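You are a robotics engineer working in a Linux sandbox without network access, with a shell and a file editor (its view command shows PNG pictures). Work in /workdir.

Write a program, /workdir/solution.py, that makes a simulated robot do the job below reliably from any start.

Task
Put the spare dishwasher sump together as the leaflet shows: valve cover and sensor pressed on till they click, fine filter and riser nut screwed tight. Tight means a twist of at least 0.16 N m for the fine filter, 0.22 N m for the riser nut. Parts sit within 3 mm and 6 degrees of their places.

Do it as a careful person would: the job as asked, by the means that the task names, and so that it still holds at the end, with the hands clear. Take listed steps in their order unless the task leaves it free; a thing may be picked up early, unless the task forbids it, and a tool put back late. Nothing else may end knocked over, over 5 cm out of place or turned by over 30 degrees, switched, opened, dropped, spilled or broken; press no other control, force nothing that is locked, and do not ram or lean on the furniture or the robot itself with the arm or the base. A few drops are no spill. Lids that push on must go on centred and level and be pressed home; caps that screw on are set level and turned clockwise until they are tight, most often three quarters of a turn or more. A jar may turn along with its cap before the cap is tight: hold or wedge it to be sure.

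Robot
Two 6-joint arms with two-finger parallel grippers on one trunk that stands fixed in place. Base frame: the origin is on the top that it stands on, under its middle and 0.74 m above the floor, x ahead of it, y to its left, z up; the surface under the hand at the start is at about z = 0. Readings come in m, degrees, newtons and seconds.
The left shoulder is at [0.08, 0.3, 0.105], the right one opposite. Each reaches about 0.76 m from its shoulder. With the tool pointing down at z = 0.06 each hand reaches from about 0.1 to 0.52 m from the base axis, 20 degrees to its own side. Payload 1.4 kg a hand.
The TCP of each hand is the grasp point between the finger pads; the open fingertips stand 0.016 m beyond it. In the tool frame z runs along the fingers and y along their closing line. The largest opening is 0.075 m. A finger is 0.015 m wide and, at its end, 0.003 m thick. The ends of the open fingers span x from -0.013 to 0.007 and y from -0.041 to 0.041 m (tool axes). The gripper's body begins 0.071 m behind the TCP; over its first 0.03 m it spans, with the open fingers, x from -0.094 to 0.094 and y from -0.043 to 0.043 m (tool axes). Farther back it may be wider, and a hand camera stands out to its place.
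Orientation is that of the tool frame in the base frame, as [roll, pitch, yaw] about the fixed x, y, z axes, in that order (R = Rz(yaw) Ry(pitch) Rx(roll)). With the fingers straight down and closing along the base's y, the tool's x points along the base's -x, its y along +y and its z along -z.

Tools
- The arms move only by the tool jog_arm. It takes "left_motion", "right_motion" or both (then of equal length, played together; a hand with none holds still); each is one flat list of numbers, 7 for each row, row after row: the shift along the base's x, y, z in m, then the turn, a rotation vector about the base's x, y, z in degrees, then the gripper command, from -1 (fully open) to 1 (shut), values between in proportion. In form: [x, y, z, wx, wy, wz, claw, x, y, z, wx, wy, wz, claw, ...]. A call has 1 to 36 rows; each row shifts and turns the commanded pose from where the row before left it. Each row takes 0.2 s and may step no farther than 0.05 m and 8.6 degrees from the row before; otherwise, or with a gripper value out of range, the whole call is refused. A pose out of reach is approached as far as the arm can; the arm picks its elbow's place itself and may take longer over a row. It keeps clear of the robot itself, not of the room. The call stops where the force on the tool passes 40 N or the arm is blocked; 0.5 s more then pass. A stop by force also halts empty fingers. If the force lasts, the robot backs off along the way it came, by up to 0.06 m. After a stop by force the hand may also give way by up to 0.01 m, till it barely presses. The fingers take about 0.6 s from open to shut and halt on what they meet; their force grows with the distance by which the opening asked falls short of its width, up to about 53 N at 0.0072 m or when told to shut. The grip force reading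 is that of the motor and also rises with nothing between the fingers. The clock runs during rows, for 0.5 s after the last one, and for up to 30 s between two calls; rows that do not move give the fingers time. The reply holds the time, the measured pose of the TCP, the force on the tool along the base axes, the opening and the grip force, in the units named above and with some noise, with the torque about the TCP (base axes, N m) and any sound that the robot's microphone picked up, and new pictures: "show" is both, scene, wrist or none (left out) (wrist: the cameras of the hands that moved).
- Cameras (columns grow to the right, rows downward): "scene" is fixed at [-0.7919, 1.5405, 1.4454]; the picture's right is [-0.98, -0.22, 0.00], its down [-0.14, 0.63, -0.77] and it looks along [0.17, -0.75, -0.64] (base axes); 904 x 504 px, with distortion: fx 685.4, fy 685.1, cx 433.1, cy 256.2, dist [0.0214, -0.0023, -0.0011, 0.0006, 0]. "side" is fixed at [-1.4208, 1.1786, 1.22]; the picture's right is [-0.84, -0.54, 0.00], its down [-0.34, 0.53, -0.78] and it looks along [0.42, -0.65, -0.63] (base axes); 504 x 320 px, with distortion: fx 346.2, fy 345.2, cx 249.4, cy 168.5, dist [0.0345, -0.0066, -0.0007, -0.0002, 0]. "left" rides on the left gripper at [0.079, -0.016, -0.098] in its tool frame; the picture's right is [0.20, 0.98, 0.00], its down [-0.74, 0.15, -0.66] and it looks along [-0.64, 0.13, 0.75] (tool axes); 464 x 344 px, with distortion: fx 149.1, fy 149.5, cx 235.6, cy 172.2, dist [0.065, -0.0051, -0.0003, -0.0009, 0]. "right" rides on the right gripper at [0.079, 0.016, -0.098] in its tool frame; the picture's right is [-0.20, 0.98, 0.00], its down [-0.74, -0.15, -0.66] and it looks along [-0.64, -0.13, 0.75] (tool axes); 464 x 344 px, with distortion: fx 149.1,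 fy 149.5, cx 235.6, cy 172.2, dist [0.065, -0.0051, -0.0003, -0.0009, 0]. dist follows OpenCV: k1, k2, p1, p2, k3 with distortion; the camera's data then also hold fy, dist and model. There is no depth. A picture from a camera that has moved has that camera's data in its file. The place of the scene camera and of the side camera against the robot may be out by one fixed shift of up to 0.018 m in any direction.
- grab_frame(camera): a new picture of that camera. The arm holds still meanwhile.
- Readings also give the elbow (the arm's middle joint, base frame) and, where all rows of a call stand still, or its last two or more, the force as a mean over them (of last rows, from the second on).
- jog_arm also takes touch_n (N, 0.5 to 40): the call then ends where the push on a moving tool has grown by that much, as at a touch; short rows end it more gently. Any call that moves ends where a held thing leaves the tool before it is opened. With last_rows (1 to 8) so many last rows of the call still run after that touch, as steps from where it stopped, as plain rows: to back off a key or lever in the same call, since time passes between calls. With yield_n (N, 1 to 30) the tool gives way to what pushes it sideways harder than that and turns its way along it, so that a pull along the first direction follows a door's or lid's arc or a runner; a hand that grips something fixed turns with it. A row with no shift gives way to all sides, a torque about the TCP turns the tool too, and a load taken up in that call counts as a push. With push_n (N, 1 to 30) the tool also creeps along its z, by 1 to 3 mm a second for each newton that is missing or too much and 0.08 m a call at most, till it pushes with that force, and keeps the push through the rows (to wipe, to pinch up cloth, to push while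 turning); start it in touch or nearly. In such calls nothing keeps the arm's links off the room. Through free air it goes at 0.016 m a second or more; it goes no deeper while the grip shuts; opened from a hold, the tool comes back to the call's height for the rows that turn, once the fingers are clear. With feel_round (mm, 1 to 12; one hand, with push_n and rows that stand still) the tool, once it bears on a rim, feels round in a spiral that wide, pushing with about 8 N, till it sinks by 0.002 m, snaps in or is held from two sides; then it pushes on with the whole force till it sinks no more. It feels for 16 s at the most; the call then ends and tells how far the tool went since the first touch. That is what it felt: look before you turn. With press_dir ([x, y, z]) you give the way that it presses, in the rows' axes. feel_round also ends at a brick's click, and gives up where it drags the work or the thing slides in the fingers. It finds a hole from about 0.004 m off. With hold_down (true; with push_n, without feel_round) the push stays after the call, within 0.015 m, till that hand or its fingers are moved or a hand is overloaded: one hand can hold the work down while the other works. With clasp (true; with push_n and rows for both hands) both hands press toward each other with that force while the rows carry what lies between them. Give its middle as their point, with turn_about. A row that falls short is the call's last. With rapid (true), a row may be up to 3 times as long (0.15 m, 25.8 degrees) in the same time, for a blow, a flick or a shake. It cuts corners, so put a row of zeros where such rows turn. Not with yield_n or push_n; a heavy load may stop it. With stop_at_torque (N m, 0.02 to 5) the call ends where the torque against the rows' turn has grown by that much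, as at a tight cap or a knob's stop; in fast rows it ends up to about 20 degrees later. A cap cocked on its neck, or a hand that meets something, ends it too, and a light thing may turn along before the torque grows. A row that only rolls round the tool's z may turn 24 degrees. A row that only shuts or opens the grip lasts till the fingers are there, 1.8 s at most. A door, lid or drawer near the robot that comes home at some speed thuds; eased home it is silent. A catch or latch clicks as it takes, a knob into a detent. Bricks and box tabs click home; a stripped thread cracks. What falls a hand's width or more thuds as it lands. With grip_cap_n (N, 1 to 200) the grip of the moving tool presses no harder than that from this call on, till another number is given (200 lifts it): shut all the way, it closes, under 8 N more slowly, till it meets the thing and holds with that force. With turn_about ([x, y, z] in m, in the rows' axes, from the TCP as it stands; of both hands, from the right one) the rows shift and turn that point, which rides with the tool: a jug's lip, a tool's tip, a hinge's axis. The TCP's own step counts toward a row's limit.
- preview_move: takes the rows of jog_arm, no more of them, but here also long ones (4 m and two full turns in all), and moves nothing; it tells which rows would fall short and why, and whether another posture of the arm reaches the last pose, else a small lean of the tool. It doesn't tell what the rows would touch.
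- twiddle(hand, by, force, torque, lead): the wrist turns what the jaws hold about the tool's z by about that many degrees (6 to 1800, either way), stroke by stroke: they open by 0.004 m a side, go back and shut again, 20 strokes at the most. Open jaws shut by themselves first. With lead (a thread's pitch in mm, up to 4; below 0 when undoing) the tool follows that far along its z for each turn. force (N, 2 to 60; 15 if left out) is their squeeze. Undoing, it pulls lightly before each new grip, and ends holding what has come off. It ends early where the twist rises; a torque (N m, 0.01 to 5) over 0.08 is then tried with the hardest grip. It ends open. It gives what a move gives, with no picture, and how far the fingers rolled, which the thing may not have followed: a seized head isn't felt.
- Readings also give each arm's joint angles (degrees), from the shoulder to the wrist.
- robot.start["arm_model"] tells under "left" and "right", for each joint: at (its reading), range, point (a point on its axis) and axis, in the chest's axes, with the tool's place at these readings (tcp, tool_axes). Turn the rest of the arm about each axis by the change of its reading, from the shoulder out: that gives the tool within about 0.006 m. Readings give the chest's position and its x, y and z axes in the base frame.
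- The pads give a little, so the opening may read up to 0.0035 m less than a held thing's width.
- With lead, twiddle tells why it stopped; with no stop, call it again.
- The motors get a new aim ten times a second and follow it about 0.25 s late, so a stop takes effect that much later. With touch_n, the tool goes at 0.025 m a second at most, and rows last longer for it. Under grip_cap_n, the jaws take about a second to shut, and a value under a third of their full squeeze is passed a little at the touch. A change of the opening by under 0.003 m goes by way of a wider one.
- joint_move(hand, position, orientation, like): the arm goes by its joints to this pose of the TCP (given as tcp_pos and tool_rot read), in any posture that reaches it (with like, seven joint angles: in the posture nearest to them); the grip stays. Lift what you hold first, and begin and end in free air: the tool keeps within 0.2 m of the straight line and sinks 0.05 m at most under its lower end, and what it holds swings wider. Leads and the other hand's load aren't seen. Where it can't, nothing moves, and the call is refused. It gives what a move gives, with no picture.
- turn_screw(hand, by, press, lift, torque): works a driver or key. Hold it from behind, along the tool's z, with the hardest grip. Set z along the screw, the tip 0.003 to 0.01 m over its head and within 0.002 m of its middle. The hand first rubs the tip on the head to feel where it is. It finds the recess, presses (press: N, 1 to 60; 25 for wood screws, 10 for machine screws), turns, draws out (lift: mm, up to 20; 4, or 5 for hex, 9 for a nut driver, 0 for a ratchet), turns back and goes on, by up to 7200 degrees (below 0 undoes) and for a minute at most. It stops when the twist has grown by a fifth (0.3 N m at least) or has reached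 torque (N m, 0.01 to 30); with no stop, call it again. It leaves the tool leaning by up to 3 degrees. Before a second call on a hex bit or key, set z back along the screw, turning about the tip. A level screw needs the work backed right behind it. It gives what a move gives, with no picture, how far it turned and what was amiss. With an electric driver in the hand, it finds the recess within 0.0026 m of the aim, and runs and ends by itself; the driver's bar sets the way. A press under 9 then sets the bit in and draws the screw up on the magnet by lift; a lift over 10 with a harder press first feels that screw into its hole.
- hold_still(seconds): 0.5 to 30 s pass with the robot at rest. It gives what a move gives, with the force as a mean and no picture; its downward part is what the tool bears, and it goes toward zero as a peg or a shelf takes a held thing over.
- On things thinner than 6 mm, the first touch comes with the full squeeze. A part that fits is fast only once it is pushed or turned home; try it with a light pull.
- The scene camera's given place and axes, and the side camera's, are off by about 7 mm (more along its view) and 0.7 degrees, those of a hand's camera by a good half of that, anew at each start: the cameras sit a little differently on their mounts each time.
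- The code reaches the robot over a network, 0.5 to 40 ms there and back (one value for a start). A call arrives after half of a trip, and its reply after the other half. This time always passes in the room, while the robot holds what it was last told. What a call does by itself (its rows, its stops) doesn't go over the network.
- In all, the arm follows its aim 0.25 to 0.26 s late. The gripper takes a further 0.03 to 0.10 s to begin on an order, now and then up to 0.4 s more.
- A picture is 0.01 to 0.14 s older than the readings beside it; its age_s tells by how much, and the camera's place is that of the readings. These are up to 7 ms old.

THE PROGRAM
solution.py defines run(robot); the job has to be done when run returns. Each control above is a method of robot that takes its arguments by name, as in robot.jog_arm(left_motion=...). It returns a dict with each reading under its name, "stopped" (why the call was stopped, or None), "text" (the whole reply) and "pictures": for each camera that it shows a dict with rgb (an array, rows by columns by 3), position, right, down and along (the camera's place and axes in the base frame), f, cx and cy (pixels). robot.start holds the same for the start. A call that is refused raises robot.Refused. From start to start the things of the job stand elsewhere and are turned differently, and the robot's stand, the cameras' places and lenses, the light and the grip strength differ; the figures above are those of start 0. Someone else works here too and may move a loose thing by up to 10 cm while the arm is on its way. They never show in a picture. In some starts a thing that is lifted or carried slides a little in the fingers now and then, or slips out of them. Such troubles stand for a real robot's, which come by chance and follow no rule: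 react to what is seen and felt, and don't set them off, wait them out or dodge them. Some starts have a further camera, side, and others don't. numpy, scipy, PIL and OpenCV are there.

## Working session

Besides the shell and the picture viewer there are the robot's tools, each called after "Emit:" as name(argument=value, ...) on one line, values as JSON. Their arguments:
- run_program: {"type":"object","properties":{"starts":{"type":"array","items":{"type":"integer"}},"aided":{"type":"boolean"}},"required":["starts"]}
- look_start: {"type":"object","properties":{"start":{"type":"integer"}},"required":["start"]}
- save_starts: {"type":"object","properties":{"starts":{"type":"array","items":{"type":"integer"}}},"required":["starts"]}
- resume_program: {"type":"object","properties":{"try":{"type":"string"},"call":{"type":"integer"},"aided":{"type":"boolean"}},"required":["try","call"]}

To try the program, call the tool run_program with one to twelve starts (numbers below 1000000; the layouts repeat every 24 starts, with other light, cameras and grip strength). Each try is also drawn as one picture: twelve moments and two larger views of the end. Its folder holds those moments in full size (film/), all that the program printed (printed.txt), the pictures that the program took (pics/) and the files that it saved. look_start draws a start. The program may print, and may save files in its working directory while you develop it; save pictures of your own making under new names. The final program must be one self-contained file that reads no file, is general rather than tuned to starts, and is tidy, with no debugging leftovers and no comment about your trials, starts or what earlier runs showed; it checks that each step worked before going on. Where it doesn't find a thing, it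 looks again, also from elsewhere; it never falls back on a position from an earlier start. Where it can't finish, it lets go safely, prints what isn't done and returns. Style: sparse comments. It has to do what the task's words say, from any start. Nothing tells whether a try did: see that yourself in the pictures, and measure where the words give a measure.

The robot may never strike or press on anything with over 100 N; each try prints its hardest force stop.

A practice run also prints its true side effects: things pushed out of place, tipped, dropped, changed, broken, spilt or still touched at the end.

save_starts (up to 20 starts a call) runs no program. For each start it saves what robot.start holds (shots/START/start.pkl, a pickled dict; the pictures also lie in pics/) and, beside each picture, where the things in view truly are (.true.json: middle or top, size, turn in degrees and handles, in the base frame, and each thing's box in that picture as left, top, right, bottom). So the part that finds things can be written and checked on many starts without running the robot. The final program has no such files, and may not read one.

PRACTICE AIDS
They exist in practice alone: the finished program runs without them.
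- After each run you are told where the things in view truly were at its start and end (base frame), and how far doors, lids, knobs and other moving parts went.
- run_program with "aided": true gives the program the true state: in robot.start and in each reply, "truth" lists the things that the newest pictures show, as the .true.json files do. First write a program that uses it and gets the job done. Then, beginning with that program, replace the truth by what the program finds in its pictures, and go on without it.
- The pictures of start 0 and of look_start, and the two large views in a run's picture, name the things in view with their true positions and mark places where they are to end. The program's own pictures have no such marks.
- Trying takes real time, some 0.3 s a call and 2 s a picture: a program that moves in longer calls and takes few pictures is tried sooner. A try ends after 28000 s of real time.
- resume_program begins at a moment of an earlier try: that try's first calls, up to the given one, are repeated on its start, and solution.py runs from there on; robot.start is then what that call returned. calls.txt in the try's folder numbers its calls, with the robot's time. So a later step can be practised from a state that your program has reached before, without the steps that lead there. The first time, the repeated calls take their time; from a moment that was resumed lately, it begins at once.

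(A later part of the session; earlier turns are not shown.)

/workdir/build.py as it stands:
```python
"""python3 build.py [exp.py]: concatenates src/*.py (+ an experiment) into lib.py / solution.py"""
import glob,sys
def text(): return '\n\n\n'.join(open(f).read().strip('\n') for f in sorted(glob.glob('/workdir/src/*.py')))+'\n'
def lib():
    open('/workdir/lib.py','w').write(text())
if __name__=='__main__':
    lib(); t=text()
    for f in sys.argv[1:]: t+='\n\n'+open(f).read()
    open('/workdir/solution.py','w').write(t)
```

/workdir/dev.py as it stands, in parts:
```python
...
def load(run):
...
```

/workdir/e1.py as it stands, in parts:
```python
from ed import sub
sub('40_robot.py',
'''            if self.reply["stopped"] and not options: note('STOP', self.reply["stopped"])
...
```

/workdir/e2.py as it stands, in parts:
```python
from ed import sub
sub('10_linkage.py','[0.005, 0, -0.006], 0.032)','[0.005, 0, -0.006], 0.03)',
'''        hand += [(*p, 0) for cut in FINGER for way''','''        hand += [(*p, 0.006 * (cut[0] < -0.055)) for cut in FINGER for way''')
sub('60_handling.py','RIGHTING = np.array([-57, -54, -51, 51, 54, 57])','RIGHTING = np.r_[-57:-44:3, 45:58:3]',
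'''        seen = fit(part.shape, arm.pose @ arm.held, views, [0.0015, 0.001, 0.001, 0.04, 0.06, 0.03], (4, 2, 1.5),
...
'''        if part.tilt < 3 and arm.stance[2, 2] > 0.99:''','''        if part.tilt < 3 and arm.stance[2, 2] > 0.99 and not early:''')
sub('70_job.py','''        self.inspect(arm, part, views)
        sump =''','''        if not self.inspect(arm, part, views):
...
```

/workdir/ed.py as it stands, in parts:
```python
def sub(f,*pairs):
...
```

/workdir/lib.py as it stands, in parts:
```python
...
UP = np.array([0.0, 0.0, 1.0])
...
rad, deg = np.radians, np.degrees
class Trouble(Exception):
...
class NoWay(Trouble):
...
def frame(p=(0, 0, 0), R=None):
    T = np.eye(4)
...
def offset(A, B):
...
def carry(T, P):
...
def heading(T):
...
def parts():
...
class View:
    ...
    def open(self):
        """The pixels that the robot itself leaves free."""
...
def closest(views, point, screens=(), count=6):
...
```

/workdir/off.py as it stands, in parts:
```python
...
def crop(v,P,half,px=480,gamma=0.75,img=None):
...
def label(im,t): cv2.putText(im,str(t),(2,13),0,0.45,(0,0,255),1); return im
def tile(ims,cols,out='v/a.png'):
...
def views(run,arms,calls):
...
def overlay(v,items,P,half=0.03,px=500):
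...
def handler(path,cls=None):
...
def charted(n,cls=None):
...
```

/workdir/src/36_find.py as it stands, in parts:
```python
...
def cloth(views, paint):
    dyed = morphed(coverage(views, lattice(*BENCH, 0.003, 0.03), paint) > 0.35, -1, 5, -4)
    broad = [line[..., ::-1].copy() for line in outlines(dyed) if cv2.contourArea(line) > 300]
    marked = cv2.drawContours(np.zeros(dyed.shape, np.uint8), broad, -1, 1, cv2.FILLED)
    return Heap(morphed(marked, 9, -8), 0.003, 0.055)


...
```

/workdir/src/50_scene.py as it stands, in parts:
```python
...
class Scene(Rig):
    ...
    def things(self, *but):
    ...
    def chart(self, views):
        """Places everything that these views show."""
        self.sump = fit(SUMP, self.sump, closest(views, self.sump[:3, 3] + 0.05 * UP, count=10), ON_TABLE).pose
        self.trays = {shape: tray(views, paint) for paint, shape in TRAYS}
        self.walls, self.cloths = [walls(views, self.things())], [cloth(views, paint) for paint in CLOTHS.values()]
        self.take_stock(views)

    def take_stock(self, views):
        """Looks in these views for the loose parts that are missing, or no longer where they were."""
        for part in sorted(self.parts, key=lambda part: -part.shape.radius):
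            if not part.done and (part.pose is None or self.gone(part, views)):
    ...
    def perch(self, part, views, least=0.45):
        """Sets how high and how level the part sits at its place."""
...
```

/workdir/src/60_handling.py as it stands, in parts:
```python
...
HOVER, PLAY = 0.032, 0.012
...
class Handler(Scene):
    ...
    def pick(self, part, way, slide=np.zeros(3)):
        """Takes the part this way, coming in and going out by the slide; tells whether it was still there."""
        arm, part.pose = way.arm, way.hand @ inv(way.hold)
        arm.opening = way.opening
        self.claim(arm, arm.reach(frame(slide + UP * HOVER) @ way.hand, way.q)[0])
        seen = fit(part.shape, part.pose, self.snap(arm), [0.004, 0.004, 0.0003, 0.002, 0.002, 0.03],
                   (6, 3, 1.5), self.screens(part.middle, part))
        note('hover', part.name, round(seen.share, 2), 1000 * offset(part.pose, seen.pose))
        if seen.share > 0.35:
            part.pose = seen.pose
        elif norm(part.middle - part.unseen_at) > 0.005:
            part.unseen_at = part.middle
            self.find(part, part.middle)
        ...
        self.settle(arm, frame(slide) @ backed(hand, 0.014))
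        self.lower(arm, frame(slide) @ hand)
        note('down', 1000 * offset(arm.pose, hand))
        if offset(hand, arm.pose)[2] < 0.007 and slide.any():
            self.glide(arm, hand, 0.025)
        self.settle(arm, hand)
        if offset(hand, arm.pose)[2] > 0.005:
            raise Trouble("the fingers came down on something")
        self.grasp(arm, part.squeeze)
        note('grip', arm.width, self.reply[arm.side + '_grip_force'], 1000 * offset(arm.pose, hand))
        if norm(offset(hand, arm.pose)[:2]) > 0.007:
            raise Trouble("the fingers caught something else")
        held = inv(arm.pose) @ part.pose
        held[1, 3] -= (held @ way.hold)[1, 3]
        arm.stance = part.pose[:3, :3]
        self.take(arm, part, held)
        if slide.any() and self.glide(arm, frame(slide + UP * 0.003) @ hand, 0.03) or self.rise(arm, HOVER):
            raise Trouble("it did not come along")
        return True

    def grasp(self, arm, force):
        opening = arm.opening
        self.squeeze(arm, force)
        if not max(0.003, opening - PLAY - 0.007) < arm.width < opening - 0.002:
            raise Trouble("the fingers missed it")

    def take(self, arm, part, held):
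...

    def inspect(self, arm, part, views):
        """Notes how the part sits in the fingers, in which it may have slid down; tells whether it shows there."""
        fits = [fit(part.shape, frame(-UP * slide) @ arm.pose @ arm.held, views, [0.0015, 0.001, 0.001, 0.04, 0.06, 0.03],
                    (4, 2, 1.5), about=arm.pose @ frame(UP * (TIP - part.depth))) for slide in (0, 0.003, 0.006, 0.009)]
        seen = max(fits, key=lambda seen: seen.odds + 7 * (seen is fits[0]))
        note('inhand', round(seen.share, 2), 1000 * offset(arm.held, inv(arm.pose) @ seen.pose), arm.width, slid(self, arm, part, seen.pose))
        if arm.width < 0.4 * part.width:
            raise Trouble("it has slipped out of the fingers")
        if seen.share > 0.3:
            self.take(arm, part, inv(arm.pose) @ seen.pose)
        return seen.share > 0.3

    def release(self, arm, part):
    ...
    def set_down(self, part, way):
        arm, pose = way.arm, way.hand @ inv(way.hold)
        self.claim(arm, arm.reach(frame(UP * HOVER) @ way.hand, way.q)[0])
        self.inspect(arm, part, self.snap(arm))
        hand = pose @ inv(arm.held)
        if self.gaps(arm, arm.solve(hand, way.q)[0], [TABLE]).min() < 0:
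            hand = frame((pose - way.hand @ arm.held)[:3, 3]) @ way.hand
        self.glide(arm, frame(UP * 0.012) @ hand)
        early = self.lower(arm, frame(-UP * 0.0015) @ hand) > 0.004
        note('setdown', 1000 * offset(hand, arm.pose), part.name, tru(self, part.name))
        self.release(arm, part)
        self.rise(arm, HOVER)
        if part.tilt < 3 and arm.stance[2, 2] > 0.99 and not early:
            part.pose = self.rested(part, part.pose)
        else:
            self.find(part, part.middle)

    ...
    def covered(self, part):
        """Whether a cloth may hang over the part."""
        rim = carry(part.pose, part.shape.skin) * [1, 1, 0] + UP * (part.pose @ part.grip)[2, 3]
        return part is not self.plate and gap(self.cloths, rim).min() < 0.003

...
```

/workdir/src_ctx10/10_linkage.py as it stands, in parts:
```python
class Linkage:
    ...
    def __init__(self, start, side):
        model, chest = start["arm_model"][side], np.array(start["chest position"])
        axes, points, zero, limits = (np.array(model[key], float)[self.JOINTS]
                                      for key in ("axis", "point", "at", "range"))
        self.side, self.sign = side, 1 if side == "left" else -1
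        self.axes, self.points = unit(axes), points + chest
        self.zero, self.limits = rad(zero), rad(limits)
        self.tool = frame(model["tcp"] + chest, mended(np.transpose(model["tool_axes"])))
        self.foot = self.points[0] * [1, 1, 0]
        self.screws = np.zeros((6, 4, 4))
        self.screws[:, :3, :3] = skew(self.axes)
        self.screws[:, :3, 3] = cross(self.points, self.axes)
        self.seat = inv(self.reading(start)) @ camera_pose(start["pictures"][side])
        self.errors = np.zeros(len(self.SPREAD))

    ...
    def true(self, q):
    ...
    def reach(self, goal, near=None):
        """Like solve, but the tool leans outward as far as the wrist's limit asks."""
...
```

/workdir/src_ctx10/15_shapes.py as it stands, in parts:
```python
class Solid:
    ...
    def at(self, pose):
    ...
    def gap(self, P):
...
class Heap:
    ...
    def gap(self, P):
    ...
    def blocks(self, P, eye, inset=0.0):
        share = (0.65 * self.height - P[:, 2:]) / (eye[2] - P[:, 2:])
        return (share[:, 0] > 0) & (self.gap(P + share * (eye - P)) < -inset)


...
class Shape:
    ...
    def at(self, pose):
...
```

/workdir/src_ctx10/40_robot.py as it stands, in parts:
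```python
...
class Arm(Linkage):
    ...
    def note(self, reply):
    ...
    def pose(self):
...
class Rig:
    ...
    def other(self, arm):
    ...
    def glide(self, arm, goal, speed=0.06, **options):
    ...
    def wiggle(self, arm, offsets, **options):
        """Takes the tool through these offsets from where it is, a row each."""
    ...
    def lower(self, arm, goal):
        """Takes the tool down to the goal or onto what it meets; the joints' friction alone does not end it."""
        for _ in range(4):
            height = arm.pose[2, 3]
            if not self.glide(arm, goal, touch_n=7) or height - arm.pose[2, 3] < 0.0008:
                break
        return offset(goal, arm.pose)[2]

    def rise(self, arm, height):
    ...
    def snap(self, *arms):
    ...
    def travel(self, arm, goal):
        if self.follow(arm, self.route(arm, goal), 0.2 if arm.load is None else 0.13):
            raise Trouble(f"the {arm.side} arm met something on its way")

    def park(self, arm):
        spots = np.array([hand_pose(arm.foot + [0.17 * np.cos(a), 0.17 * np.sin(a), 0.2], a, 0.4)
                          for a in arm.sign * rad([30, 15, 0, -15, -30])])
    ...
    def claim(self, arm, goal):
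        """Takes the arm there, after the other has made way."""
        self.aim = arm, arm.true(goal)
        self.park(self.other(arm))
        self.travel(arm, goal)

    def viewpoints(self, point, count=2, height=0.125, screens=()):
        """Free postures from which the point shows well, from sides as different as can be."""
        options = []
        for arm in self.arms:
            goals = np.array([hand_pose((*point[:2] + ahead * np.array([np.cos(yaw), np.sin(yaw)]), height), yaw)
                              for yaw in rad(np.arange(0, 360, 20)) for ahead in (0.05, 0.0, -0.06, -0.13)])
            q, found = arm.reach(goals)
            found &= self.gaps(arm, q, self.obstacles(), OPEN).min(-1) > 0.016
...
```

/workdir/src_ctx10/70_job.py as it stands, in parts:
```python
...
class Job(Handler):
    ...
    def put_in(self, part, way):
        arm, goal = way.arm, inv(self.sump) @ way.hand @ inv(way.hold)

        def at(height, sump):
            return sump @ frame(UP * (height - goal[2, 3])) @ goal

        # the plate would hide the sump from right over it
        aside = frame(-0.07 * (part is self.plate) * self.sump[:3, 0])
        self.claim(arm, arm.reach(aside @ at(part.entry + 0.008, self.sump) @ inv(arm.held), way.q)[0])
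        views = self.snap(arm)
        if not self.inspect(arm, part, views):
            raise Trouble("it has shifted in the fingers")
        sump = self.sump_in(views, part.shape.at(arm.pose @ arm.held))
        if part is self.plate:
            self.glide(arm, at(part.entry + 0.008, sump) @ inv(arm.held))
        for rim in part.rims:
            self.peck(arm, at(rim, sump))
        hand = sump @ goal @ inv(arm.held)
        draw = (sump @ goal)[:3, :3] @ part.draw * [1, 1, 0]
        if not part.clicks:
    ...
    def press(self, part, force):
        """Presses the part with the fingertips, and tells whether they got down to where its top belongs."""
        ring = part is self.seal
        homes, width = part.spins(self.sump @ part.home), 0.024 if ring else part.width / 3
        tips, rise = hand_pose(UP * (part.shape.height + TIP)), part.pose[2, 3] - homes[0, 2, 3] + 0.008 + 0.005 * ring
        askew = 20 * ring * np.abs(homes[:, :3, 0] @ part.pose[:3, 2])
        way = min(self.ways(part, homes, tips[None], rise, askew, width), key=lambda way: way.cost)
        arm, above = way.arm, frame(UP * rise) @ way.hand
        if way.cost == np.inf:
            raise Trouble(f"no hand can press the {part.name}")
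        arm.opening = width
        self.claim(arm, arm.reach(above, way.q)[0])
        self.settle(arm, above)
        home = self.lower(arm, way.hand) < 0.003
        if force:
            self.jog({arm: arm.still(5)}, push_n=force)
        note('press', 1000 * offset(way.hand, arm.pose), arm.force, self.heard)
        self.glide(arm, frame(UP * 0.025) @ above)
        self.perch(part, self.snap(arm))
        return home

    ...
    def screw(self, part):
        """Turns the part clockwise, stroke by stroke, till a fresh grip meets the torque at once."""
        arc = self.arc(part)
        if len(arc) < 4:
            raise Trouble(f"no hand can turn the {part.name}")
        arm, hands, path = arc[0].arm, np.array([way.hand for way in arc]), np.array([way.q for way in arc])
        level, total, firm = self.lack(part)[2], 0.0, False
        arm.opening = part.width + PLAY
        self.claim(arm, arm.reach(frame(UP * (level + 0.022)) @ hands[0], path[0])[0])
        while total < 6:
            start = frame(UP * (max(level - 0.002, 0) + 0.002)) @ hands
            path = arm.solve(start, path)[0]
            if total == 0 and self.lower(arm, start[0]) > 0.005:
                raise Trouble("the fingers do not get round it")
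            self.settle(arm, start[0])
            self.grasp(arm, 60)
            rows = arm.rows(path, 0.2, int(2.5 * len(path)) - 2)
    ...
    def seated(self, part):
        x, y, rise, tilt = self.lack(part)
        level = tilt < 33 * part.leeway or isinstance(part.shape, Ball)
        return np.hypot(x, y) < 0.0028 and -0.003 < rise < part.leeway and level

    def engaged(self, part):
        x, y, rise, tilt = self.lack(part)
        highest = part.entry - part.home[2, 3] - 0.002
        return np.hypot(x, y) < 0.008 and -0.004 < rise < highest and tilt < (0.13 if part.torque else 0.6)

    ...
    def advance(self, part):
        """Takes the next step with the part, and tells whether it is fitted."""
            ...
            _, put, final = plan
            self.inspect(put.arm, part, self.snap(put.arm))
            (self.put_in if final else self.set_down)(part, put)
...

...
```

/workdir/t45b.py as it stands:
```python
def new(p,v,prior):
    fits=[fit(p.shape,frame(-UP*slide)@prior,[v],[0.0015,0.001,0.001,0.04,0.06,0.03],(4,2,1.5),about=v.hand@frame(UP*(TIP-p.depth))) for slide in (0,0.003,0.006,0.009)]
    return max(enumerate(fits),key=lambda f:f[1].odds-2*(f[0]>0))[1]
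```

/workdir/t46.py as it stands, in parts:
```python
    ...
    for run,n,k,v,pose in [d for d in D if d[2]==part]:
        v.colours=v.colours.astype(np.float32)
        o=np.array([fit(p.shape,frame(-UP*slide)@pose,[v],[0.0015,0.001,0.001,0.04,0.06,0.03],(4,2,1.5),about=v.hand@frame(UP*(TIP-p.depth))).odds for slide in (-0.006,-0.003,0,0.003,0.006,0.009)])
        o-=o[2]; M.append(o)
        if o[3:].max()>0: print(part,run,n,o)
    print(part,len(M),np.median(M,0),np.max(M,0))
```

```bash
cd /workdir && cat > t54.py <<'E'
import pickle,glob,numpy as np,re
R=[]
for run in sorted(glob.glob('runs/02[789]_*')+glob.glob('runs/030*')):
    L=pickle.load(open(run+'/log.pkl','rb')); C=pickle.load(open(run+'/calls.pkl','rb')); part=None
    for l in open(run+'/notes.txt'):
        w=l.split()
        if w[1:2]==['hover']: part=' '.join(w[2:4])
        if w[1:2]==['grip']:
            i=int(w[0]); side=[x for x in C[i][1] if 'motion' in x][0].split('_')[0]
            T=[[t for t in L[j].get('truth',[]) if t['name']==part] for j in (i-1,i)]
            if T[0] and T[1]: R.append((1000*(L[i][side+'_tcp_pos'][2]-L[i-1][side+'_tcp_pos'][2]),1000*(T[1][0]['centre'][2]-T[0][0]['centre'][2]),part,run[5:],i))
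for r in sorted(R):
    if abs(r[0])>1.2 or abs(r[1])>1.5: print('%.1f %.0f'%r[:2],*r[2:])
print(len(R))
E
python3 t54.py
```

```text
-2.7 2 fine filter 030_start87 342
-2.6 0 valve ball 029_start84 92
-1.7 0 coarse strainer 027_start62 395
-1.7 0 coarse strainer 028_start58 389
-1.7 0 valve cover 029_start75 221
-1.7 1 valve ball 030_start98 89
-1.7 1 valve cover 029_start77 143
-1.7 1 water sensor 028_start52 107
-1.6 3 valve ball 030_start98 143
-1.6 1 valve ball 028_start54 84
-1.6 0 valve ball 029_start83 78
-1.6 0 water sensor 030_start95 128
-1.5 0 riser nut 029_start72 200
-1.5 0 water sensor 028_start68 127
-1.5 0 coarse strainer 027_start57 418
-1.4 1 valve ball 029_start85 83
-1.4 0 riser nut 030_start94 349
-1.4 0 water sensor 027_start62 153
-1.4 0 water sensor 028_start52 149
-1.4 1 riser seal 027_start54 86
-1.3 0 water sensor 028_start52 174
-1.3 0 valve cover 029_start75 145
-1.3 0 water sensor 029_start72 101
-0.7 3 riser seal 027_start55 57
-0.6 2 riser seal 028_start74 56
-0.6 2 riser seal 029_start83 53
-0.5 2 riser seal 028_start65 58
-0.3 2 riser seal 027_start50 58
-0.2 2 valve ball 029_start75 93
-0.1 2 riser seal 029_start72 55
-0.1 2 riser seal 029_start84 56
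0.0 2 riser seal 030_start91 55
0.2 2 valve ball 030_start91 88
0.2 3 riser seal 027_start57 57
0.2 3 riser seal 030_start94 56
1.0 3 water sensor 027_start52 273
1.3 0 coarse strainer 030_start93 389
1.5 2 valve cover 027_start57 201
1.5 0 valve cover 027_start62 197
1.6 0 water sensor 030_start98 164
1.7 2 fine filter 030_start98 387
2.0 1 sieve plate 028_start54 178
2.2 0 coarse strainer 029_start84 377
2.2 3 valve cover 030_start94 154
2.5 2 valve ball 030_start94 84
2.9 2 water sensor 027_start62 111
3.3 3 valve ball 027_start55 87
3.3 3 valve cover 030_start88 176
3.3 1 riser nut 029_start80 195
3.4 0 valve cover 030_start93 148
266
```

```bash
cd /workdir && sed -i "s/        if o\[3:\].max()>0: print(part,run,n,o)/        if o[1]>3: print(part,run,n,o)/" t46.py && sed -i "s/v.colours=v.colours.astype(np.float32)/v.colours=v.colours.astype(np.float32); v.arm.cast=np.zeros(2,np.float32)/" t46.py && python3 t46.py cover sensor nut filter strainer; cat t45.py | head -30
```

```text
cover 17 [-23.  -2.   0.  -7. -26. -35.] [-5. -1.  0.  0.  2.  4.]
sensor 17 [-13.  -4.   0.  -2. -11. -43.] [-8. -2.  0.  6. -0. -8.]
nut 13 [-38.  -6.   0.  -5. -25. -24.] [-27.  -1.   0.  -1. -12.  -9.]
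filter 13 [-36.  -7.   0.  -8. -41. -39.] [-22.   1.   0.   5.   3.  -4.]
strainer 15 [-32.  -8.   0.  -6. -21. -34.] [-15.  -3.   0.  13.  10.  -4.]
from off import *
np.set_printoptions(precision=1)
P={p.name.split()[1]:p for p in parts()}
if not os.path.exists('inhand.pkl'):
    out=[]
    for f in sorted(glob.glob('runs/02[78]_*/notes.txt')):
        run=f.split('/')[1]; sts=glob.glob(f'runs/{run}/state_*.pkl'); arms=state(run,sts[0].split('_')[-1][:-4])[1]; items=[]
        for l in open(f):
            w=l.split()
            if len(w)>3 and w[1]=='hover': part=w[3]
            if len(w)>3 and w[1]=='inhand' and float(w[2])>0.38: items.append((int(w[0]),part))
        for v,(n,part) in zip(views(run,arms,[n for n,_ in items]),items):
            p=P[part]
            if v.hand[2,2]>-0.92 or part=='ball' and v.hand[2,2]>-0.99: continue
            fs=[fit(p.shape,v.hand@inv(h),[v],[0.002,0.001,0.001,0.04,0.06,0.03],(6,4,2,1.5),about=v.hand@frame(UP*(TIP-p.depth))) for h in p.holds([0])]
            b=max(fs,key=lambda s:s.share)
            if b.share>0.4: v.colours=v.colours.astype(np.uint8); v.__dict__.pop('open'); out.append((run,n,part,v,b.pose))
    pickle.dump(out,open('inhand.pkl','wb'))
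D=pickle.load(open('inhand.pkl','rb'))
exec(open('t45b.py').read())
for part in sys.argv[1:]:
    p=P[part]; E=[]
    for run,n,k,v,pose in [d for d in D if d[2]==part][:14]:
        v.colours=v.colours.astype(np.float32); row=[]
        for dx,dz in ((0,0),(0,3),(0,6),(2,6),(-2,6),(0,9)):
            prior=frame(-v.hand[:3,:3]@[dx/1000,0,dz/1000])@pose
            s=new(p,v,prior); row.append(np.r_[1000*(v.hand[:3,:3].T@(s.pose[:3,3]-pose[:3,3]))[[0,2]],10*s.share])
        E.append(row)
    E=np.array(E); print(part,len(E),*[f'{m}±{s}' for m,s in zip(E.mean(0),E.std(0)[:,:2])],sep=' ')
```

```bash
cd /workdir && grep -a "spot riser nut" runs/030_start90/notes.txt | sed 's/  */ /g' | awk '$(NF-2)>0.45' | head -20; python3 - <<'E'
from off import *
S=handler('runs/030_start90/state_357.pkl',Job); V=views('030_start90',S.arms,range(351,358)); p=S.parts[5]
tile([overlay(v,[(p.shape,p.pose)],p.middle,0.09,400) for v in V],3)
E
```

```text
47 spot riser nut 0 [ 257. -228. 0.] 0.84 0.73 0.9997
357 spot riser nut 0 [452. 96. 0.] 0.6 0.65 -0.008038
357 spot riser nut 0.01 [443. 96. 10.] 0.59 0.64 0.09949
357 spot riser nut 0.01 [311. 471. 14.] 0.49 0.11 0.01428
357 spot riser nut 0.006 [446. 96. 6.] 0.59 0.58 0.2122
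357 spot riser nut 0.025 [434. 99. 25.] 0.57 0.64 0.02886
357 spot riser nut 0.025 [458. 114. 25.] 0.46 0.48 -0.01033
401 spot riser nut 0 [452. 93. 0.] 0.6 0.69 0.04756
401 spot riser nut 0.01 [443. 96. 10.] 0.62 0.73 0.01849
401 spot riser nut 0.006 [446. 96. 6.] 0.64 0.75 0.3364
401 spot riser nut 0.025 [431. 78. 25.] 0.6 0.78 -0.02263
401 spot riser nut 0.025 [434. 102. 25.] 0.64 0.79 0.07228
433 spot riser nut 0 [449. 96. 0.] 0.54 0.57 0.01185
433 spot riser nut 0 [347. 237. 0.] 0.57 0.15 0.03849
433 spot riser nut 0.01 [ 527. -246. 10.] 0.52 0.25 0.9982
444 spot riser nut 0 [449. 90. 0.] 0.56 0.75 0.1025
444 spot riser nut 0 [407. 54. 0.] 0.68 0.15 -0.03046
444 spot riser nut 0.01 [443. 96. 10.] 0.65 0.83 -0.009629
444 spot riser nut 0.01 [401. 57. 10.] 0.7 0.37 0.004025
```

View /workdir/v/a.png

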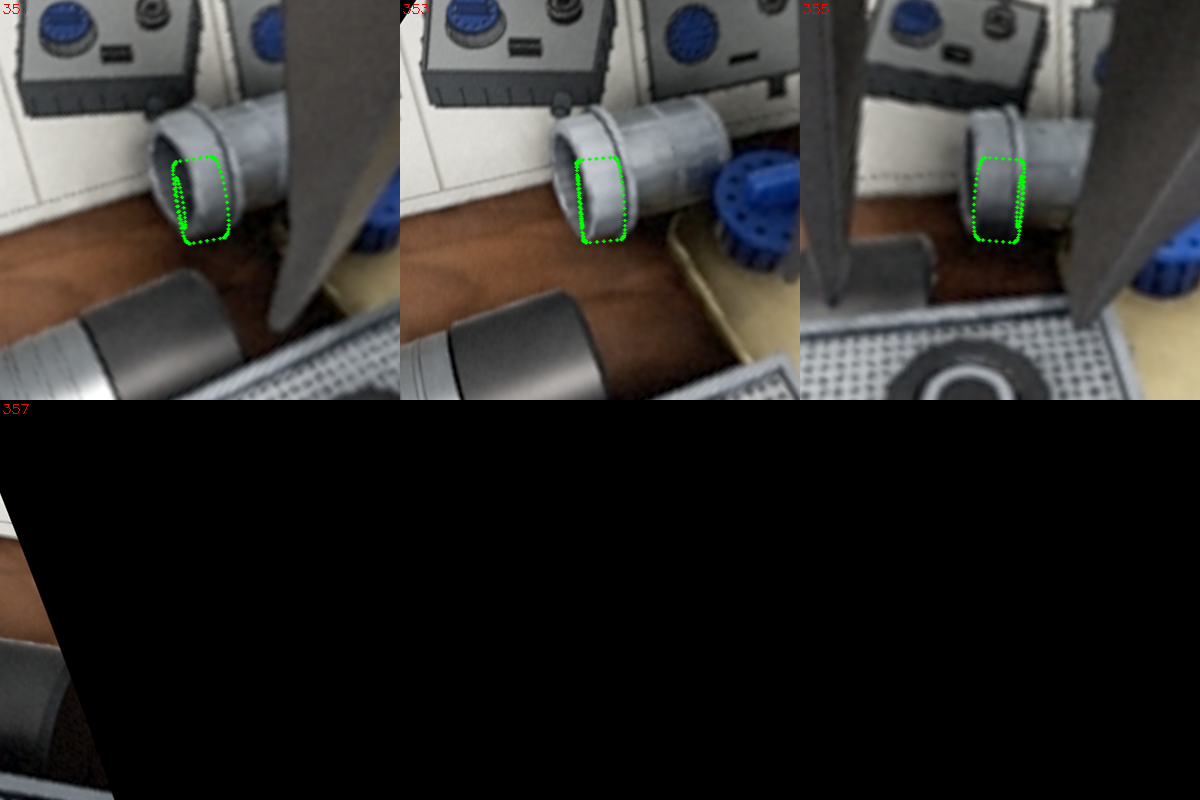

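```bash
cd /workdir && cat t49.py; python3 - <<'E'
import pickle,numpy as np
L=pickle.load(open('runs/030_start90/log.pkl','rb')); last={}
for i,r in enumerate(L):
    for t in r.get('truth',[]):
        if t['name'] in ('beige parts tray','fine filter','coarse strainer','valve cover'):
            c=np.array(t['centre'])
            if c[2]>0 and (t['name'] not in last or np.abs(c-last[t['name']]).max()>0.004) and (t['name']!='valve cover' or i<130): print(i,r['t'],t['name'],c,t.get('tilt'),r['left_tcp_pos'],r['right_tcp_pos']); last[t['name']]=c
E
python3 t49.py 030
```

```text
import glob,pickle,numpy as np,sys
np.set_printoptions(precision=0,suppress=True)
# things that moved far from any hand
for r in sorted(glob.glob('runs/'+sys.argv[1]+'_*/log.pkl')):
    L=pickle.load(open(r,'rb')); last={}
    for i,x in enumerate(L):
        for t in x.get('truth',[]):
            c=np.array(t['centre']); n=t['name']
            if n in last and np.linalg.norm(c-last[n][1])>0.012 and 'towel' not in n and 'cloth' not in n:
                held=any(y[s+'_grip_force']>3 or y[s+'_grip_width']<0.009 for y in L[max(last[n][0]-1,0):i+1] for s in('left','right'))
                if not held: print(r[5:16],last[n][0],i,'t%.0f'%x['t'],n,1000*last[n][1],1000*c,t['tilt'],'hand %.0f'%(1000*min(np.linalg.norm(np.array(x[s+'_tcp_pos'])-last[n][1]) for s in('left','right'))))
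            last[n]=(i,c)
0 0.0 coarse strainer [ 0.386 -0.154  0.029] 0 [0.3971, 0.2977, 0.1132] [0.388, -0.2203, 0.12]
0 0.0 valve cover [ 0.209 -0.146  0.013] 0 [0.3971, 0.2977, 0.1132] [0.388, -0.2203, 0.12]
0 0.0 fine filter [ 0.363 -0.027  0.038] 0 [0.3971, 0.2977, 0.1132] [0.388, -0.2203, 0.12]
0 0.0 beige parts tray [ 0.301 -0.079  0.007] 0 [0.3971, 0.2977, 0.1132] [0.388, -0.2203, 0.12]
136 266.8 coarse strainer [ 0.387 -0.151  0.039] 6 [0.2075, -0.1466, 0.0564] [0.2104, -0.3991, 0.2051]
136 266.8 fine filter [ 0.364 -0.024  0.044] 6 [0.2075, -0.1466, 0.0564] [0.2104, -0.3991, 0.2051]
136 266.8 beige parts tray [ 0.3   -0.078  0.021] 6 [0.2075, -0.1466, 0.0564] [0.2104, -0.3991, 0.2051]
138 271.6 coarse strainer [0.428 0.022 0.029] 0 [0.2639, 0.1313, 0.0969] [0.2103, -0.3991, 0.2051]
138 271.6 fine filter [0.469 0.067 0.028] 83 [0.2639, 0.1313, 0.0969] [0.2103, -0.3991, 0.2051]
138 271.6 beige parts tray [ 0.35  -0.047  0.007] 0 [0.2639, 0.1313, 0.0969] [0.2103, -0.3991, 0.2051]
457 941.8 coarse strainer [0.433 0.    0.029] 0 [0.2242, 0.3807, 0.203] [0.4096, 0.0537, 0.0462]
030_start87 74 75 t172 riser seal [318. 107.  79.] [318. 107.  57.] 0 hand 8
030_start88 80 81 t171 riser seal [353. 142.  79.] [354. 143.  57.] 0 hand 2
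030_start90 71 72 t170 riser seal [314. 103.  79.] [315. 103.  57.] 0 hand 4
030_start91 72 73 t166 riser seal [342. 150.  78.] [342. 150.  57.] 0 hand 3
030_start93 70 71 t158 riser seal [331.  79.  79.] [332.  79.  57.] 0 hand 5
030_start94 71 72 t163 riser seal [335. 142.  80.] [336. 142.  57.] 0 hand 9
030_start94 450 451 t801 fine filter [156. -20.  34.] [142. -77.  34.] 0 hand 76
030_start95 72 73 t165 riser seal [334. 150.  78.] [335. 150.  57.] 0 hand 11
030_start98 74 75 t171 riser seal [293. 104.  77.] [294. 103.  57.] 0 hand 29
030_start98 256 257 t465 riser nut [ 101. -131.    9.] [ 92. -64.   9.] 0 hand 47
```

```bash
cd /workdir && python3 - <<'E'
from off import *
S=handler('runs/030_start90/state_127.pkl',Job); V=views('030_start90',S.arms,[129,137,139]); p=S.parts[3]; shape,T=list(S.trays.items())[0]
print(1000*carry(inv(T),p.middle),deg(heading(T)),1000*T[:3,3])
W=closest(views('030_start90',S.arms,range(48)),p.middle,count=3)
tile([label(crop(v,p.middle,0.05,400)[0],v.i) for v in W+V[:2]]+[label(crop(V[2],carry(V[2].hand,[0,0,0.01]),0.05,400)[0],139)],3)
for n in range(24):
    S=charted(n); T=list(S.trays.values())[0]
    print(n,*[f'{p.name.split()[1][:4]}{(1000*carry(inv(T),p.middle)).round().astype(int)}' for p in S.parts if p.pose is not None and np.abs(carry(inv(T),p.middle)[:2]).max()<0.115])
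E
```

```text
[-91.8 -68.6  12. ] 0.0 [294. -74.   0.]
0 cove[  3 -14  12] nut[-27 -75  13] stra[ 68 -73  29]
1 ball[-88 -56  12] nut[-51 -24  13]
2 sens[-59  45  14] filt[62 52 38]
3 cove[-45 -76  12] filt[63 51 38]
4 sens[-93  71  12] filt[  8 -53  38]
5
6 sens[ 32 -11  14] filt[64 53 38]
7 ball[-86 -54  12] filt[ -4 -19  38]
8 filt[ 29 -39  38]
9 cove[45 20 12]
10 nut[-87  40  13] filt[ 2 16 38] stra[ 51 -77  29]
11 sens[53 34 14]
12 filt[74  0 38]
13 sens[-47  18  14] filt[61 51 38]
14
15 stra[ 74 -38  29]
16 sens[-88 -60  12] filt[ -6 -42  38]
17 sens[ 15 -19  14] cove[-25  31  12]
18 ball[-23 -78  12] cove[-92 -70  12] filt[62 52 38] stra[ 87 -76  29]
19 sens[47 15 14] filt[-47   7  38]
20 sens[-10 -71  12] filt[70  0 38]
21 nut[ 75 -68  13]
22 cove[-1 -4 12]
23 sens[ 78 -61  14] stra[-49  24  29]
```

View /workdir/v/a.png

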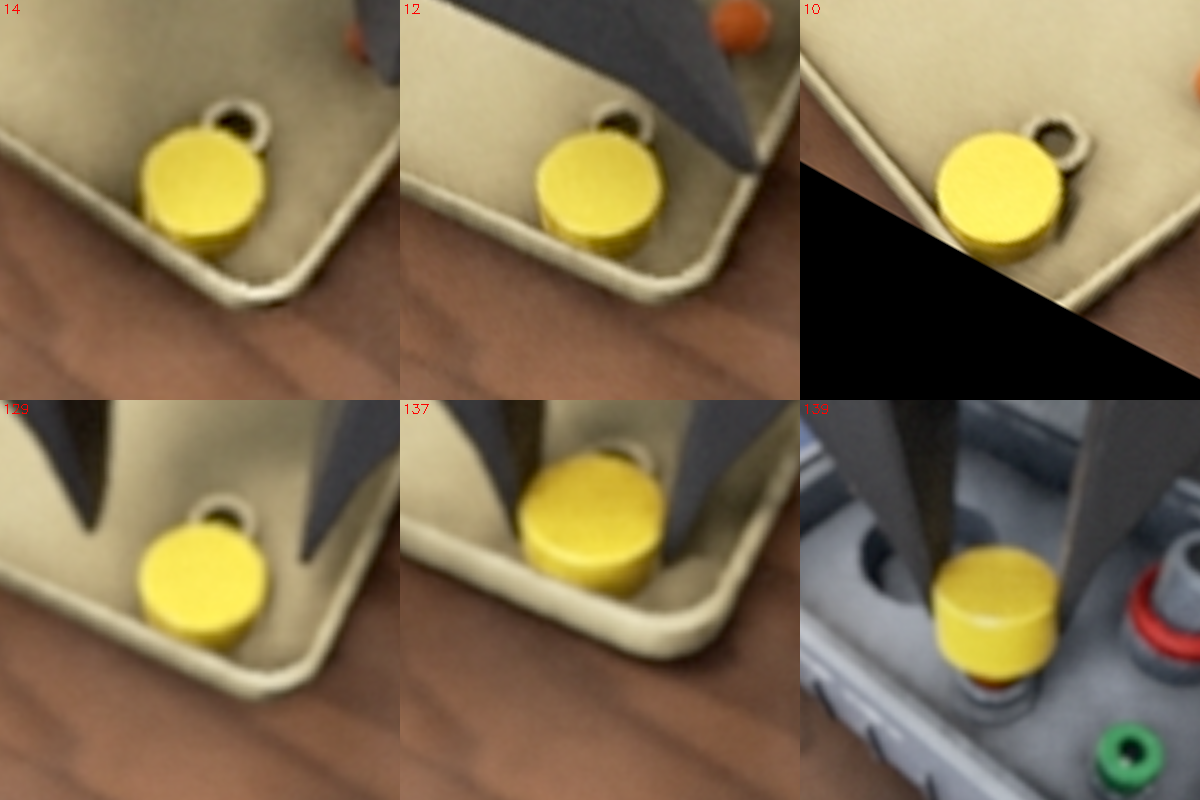

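```bash
cd /workdir && python3 - <<'E'
from ed import sub
sub('15_shapes.py','(0.65 * self.height - P[:, 2:])','(0.55 * self.height - P[:, 2:])')
sub('36_find.py','0.003, 0.055)','0.003, 0.065)')
sub('10_linkage.py','''        self.zero, self.limits = rad(zero), rad(limits)
''','''        # a nearly straight elbow cannot be steered
        limits[2, 0] = max(limits[2, 0], 14)
        self.zero, self.limits = rad(zero), rad(limits)
''')
sub('40_robot.py',
'''            height = arm.pose[2, 3]
            if not self.glide(arm, goal, touch_n=7) or height - arm.pose[2, 3] < 0.0008:
                break
        return offset(goal, arm.pose)[2]
''','''            height, touched = arm.pose[2, 3], self.glide(arm, goal, touch_n=7)
            if not touched or height - arm.pose[2, 3] < 0.0008:
                break
        if offset(goal, arm.pose)[2] > 0.015 and not touched:
            raise NoWay(f"the {arm.side} arm does not get down there")
        return offset(goal, arm.pose)[2]
''',
'''            raise Trouble(f"the {arm.side} arm met something on its way")
''','''            raise Trouble(f"the {arm.side} arm met something on its way")
        if np.abs(goal - arm.q).max() > 0.2:
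            raise NoWay(f"the {arm.side} arm does not get there")
''',
'''        self.aim = arm, arm.true(goal)
        self.park(self.other(arm))
        self.travel(arm, goal)
''','''        self.park(self.other(arm))
        self.travel(arm, goal)

    def approach(self, arm, pose, near):
        goal, found = arm.reach(pose, near)
        self.aim = arm, pose
        if not found:
            raise NoWay(f"the {arm.side} arm does not reach")
        self.claim(arm, goal)
''')
sub('50_scene.py',
'''        self.take_stock(views)
        if part.pose is None and part is not self.plate and norm((point - place)[:2]) < 0.05:
            with suppress(Trouble):
                self.perch(part, closest(views, place, count=1), 0.72)
''','''        if part is not self.plate and norm((point - place)[:2]) < 0.05:
            with suppress(Trouble):
                self.perch(part, closest(views, place, count=1), 0.58)
        self.take_stock(views)
''')
sub('60_handling.py',
"self.claim(arm, arm.reach(frame(slide + UP * HOVER) @ way.hand, way.q)[0])","self.approach(arm, frame(slide + UP * HOVER) @ way.hand, way.q)",
"self.claim(arm, arm.reach(frame(UP * HOVER) @ way.hand, way.q)[0])\n        self.inspect(arm, part, self.snap(arm))\n",
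"self.approach(arm, frame(UP * HOVER) @ way.hand, way.q)\n        self.inspect(arm, part)\n",
'''        self.grasp(arm, part.squeeze)
        note(''','''        height = arm.pose[2, 3]
        self.grasp(arm, part.squeeze)
        note(''',
'''        held = inv(arm.pose) @ part.pose
        held[1, 3] -= (held @ way.hold)[1, 3]
        arm.stance = part.pose[:3, :3]
        self.take(arm, part, held)
        if slide.any() and''','''        # a hand that rises as it shuts may or may not take the part along
        held = inv(arm.pose) @ frame(UP * max(0, arm.pose[2, 3] - height) / 2) @ part.pose
        held[1, 3] -= (held @ way.hold)[1, 3]
        arm.stance, wedged = part.pose[:3, :3], self.wedged(part)
        self.take(arm, part, held)
        if wedged and not slide.any():
            note('wedged')
            self.wiggle(arm, [(0, 0, 0.0006 * k, 0, 0, 0.18 * np.sin(k * np.pi / 4)) for k in range(1, 21)])
        if slide.any() and''',
'''    def grasp(self, arm, force):
''','''    def wedged(self, part):
        """Whether the part stands against something that might come up with it unless it is twisted out."""
        flank = carry(part.pose, part.shape.skin) + 0.003 * UP
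        return part.tilt < 20 and part not in (self.seal, self.plate) and gap(self.things(part), flank).min() < 0.001

    def grasp(self, arm, force):
''',
"opening - PLAY - 0.007)","opening - PLAY - 0.0045)",
'''    def inspect(self, arm, part, views):
        """Notes how the part sits in the fingers, in which it may have slid down; tells whether it shows there."""
''','''    def inspect(self, arm, part):
        """Notes how the part sits in the fingers, in which it may have slid; returns the view if it shows there."""
        views = self.snap(arm)
''',
"for slide in (0, 0.003, 0.006, 0.009)]","for slide in (0, -0.003, 0.003, 0.006, 0.009)]",
'''        if arm.width < 0.4 * part.width:
            raise Trouble("it has slipped out of the fingers")
        if seen.share > 0.3:
            self.take(arm, part, inv(arm.pose) @ seen.pose)
        return seen.share > 0.3
''','''        if seen.share > 0.3 and arm.width > 0.4 * part.width:
            self.take(arm, part, inv(arm.pose) @ seen.pose)
            return views
''',
'''UP * (part.pose @ part.grip)[2, 3]
''','''UP * ((part.pose @ part.grip)[2, 3] + 0.01)
''')
sub('70_job.py',
'''        self.claim(arm, arm.reach(aside @ at(part.entry + 0.008, self.sump) @ inv(arm.held), way.q)[0])
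        views = self.snap(arm)
        if not self.inspect(arm, part, views):
''','''        self.approach(arm, aside @ at(part.entry + 0.008, self.sump) @ inv(arm.held), way.q)
        views = self.inspect(arm, part)
        if not views:
''',
"self.claim(arm, arm.reach(above, way.q)[0])","self.approach(arm, above, way.q)",
"self.claim(arm, arm.reach(frame(UP * (level + 0.022)) @ hands[0], path[0])[0])","self.approach(arm, frame(UP * (level + 0.022)) @ hands[0], path[0])",
"< 0.0028 and -0.003 < rise","< 0.0028 and -0.006 < rise",
"< 0.008 and -0.004 < rise","< 0.008 and -0.006 < rise",
"self.inspect(put.arm, part, self.snap(put.arm))","self.inspect(put.arm, part)")
E
grep -n "aim\|setbacks" src/*.py
```

```text
src/40_robot.py:66:        self.robot, self.reply, self.heard, self.aim, self.setbacks = robot, robot.start, "", None, []
src/40_robot.py:191:    def claim(self, arm, goal):
src/40_robot.py:198:        self.aim = arm, pose
src/40_robot.py:201:        self.claim(arm, goal)
src/50_scene.py:39:                    self.claim(arm, q)
src/60_handling.py:27:                for failed in (pose for owner, pose in self.setbacks if owner is arm):
src/70_job.py:205:                self.setbacks.append(self.aim)
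```

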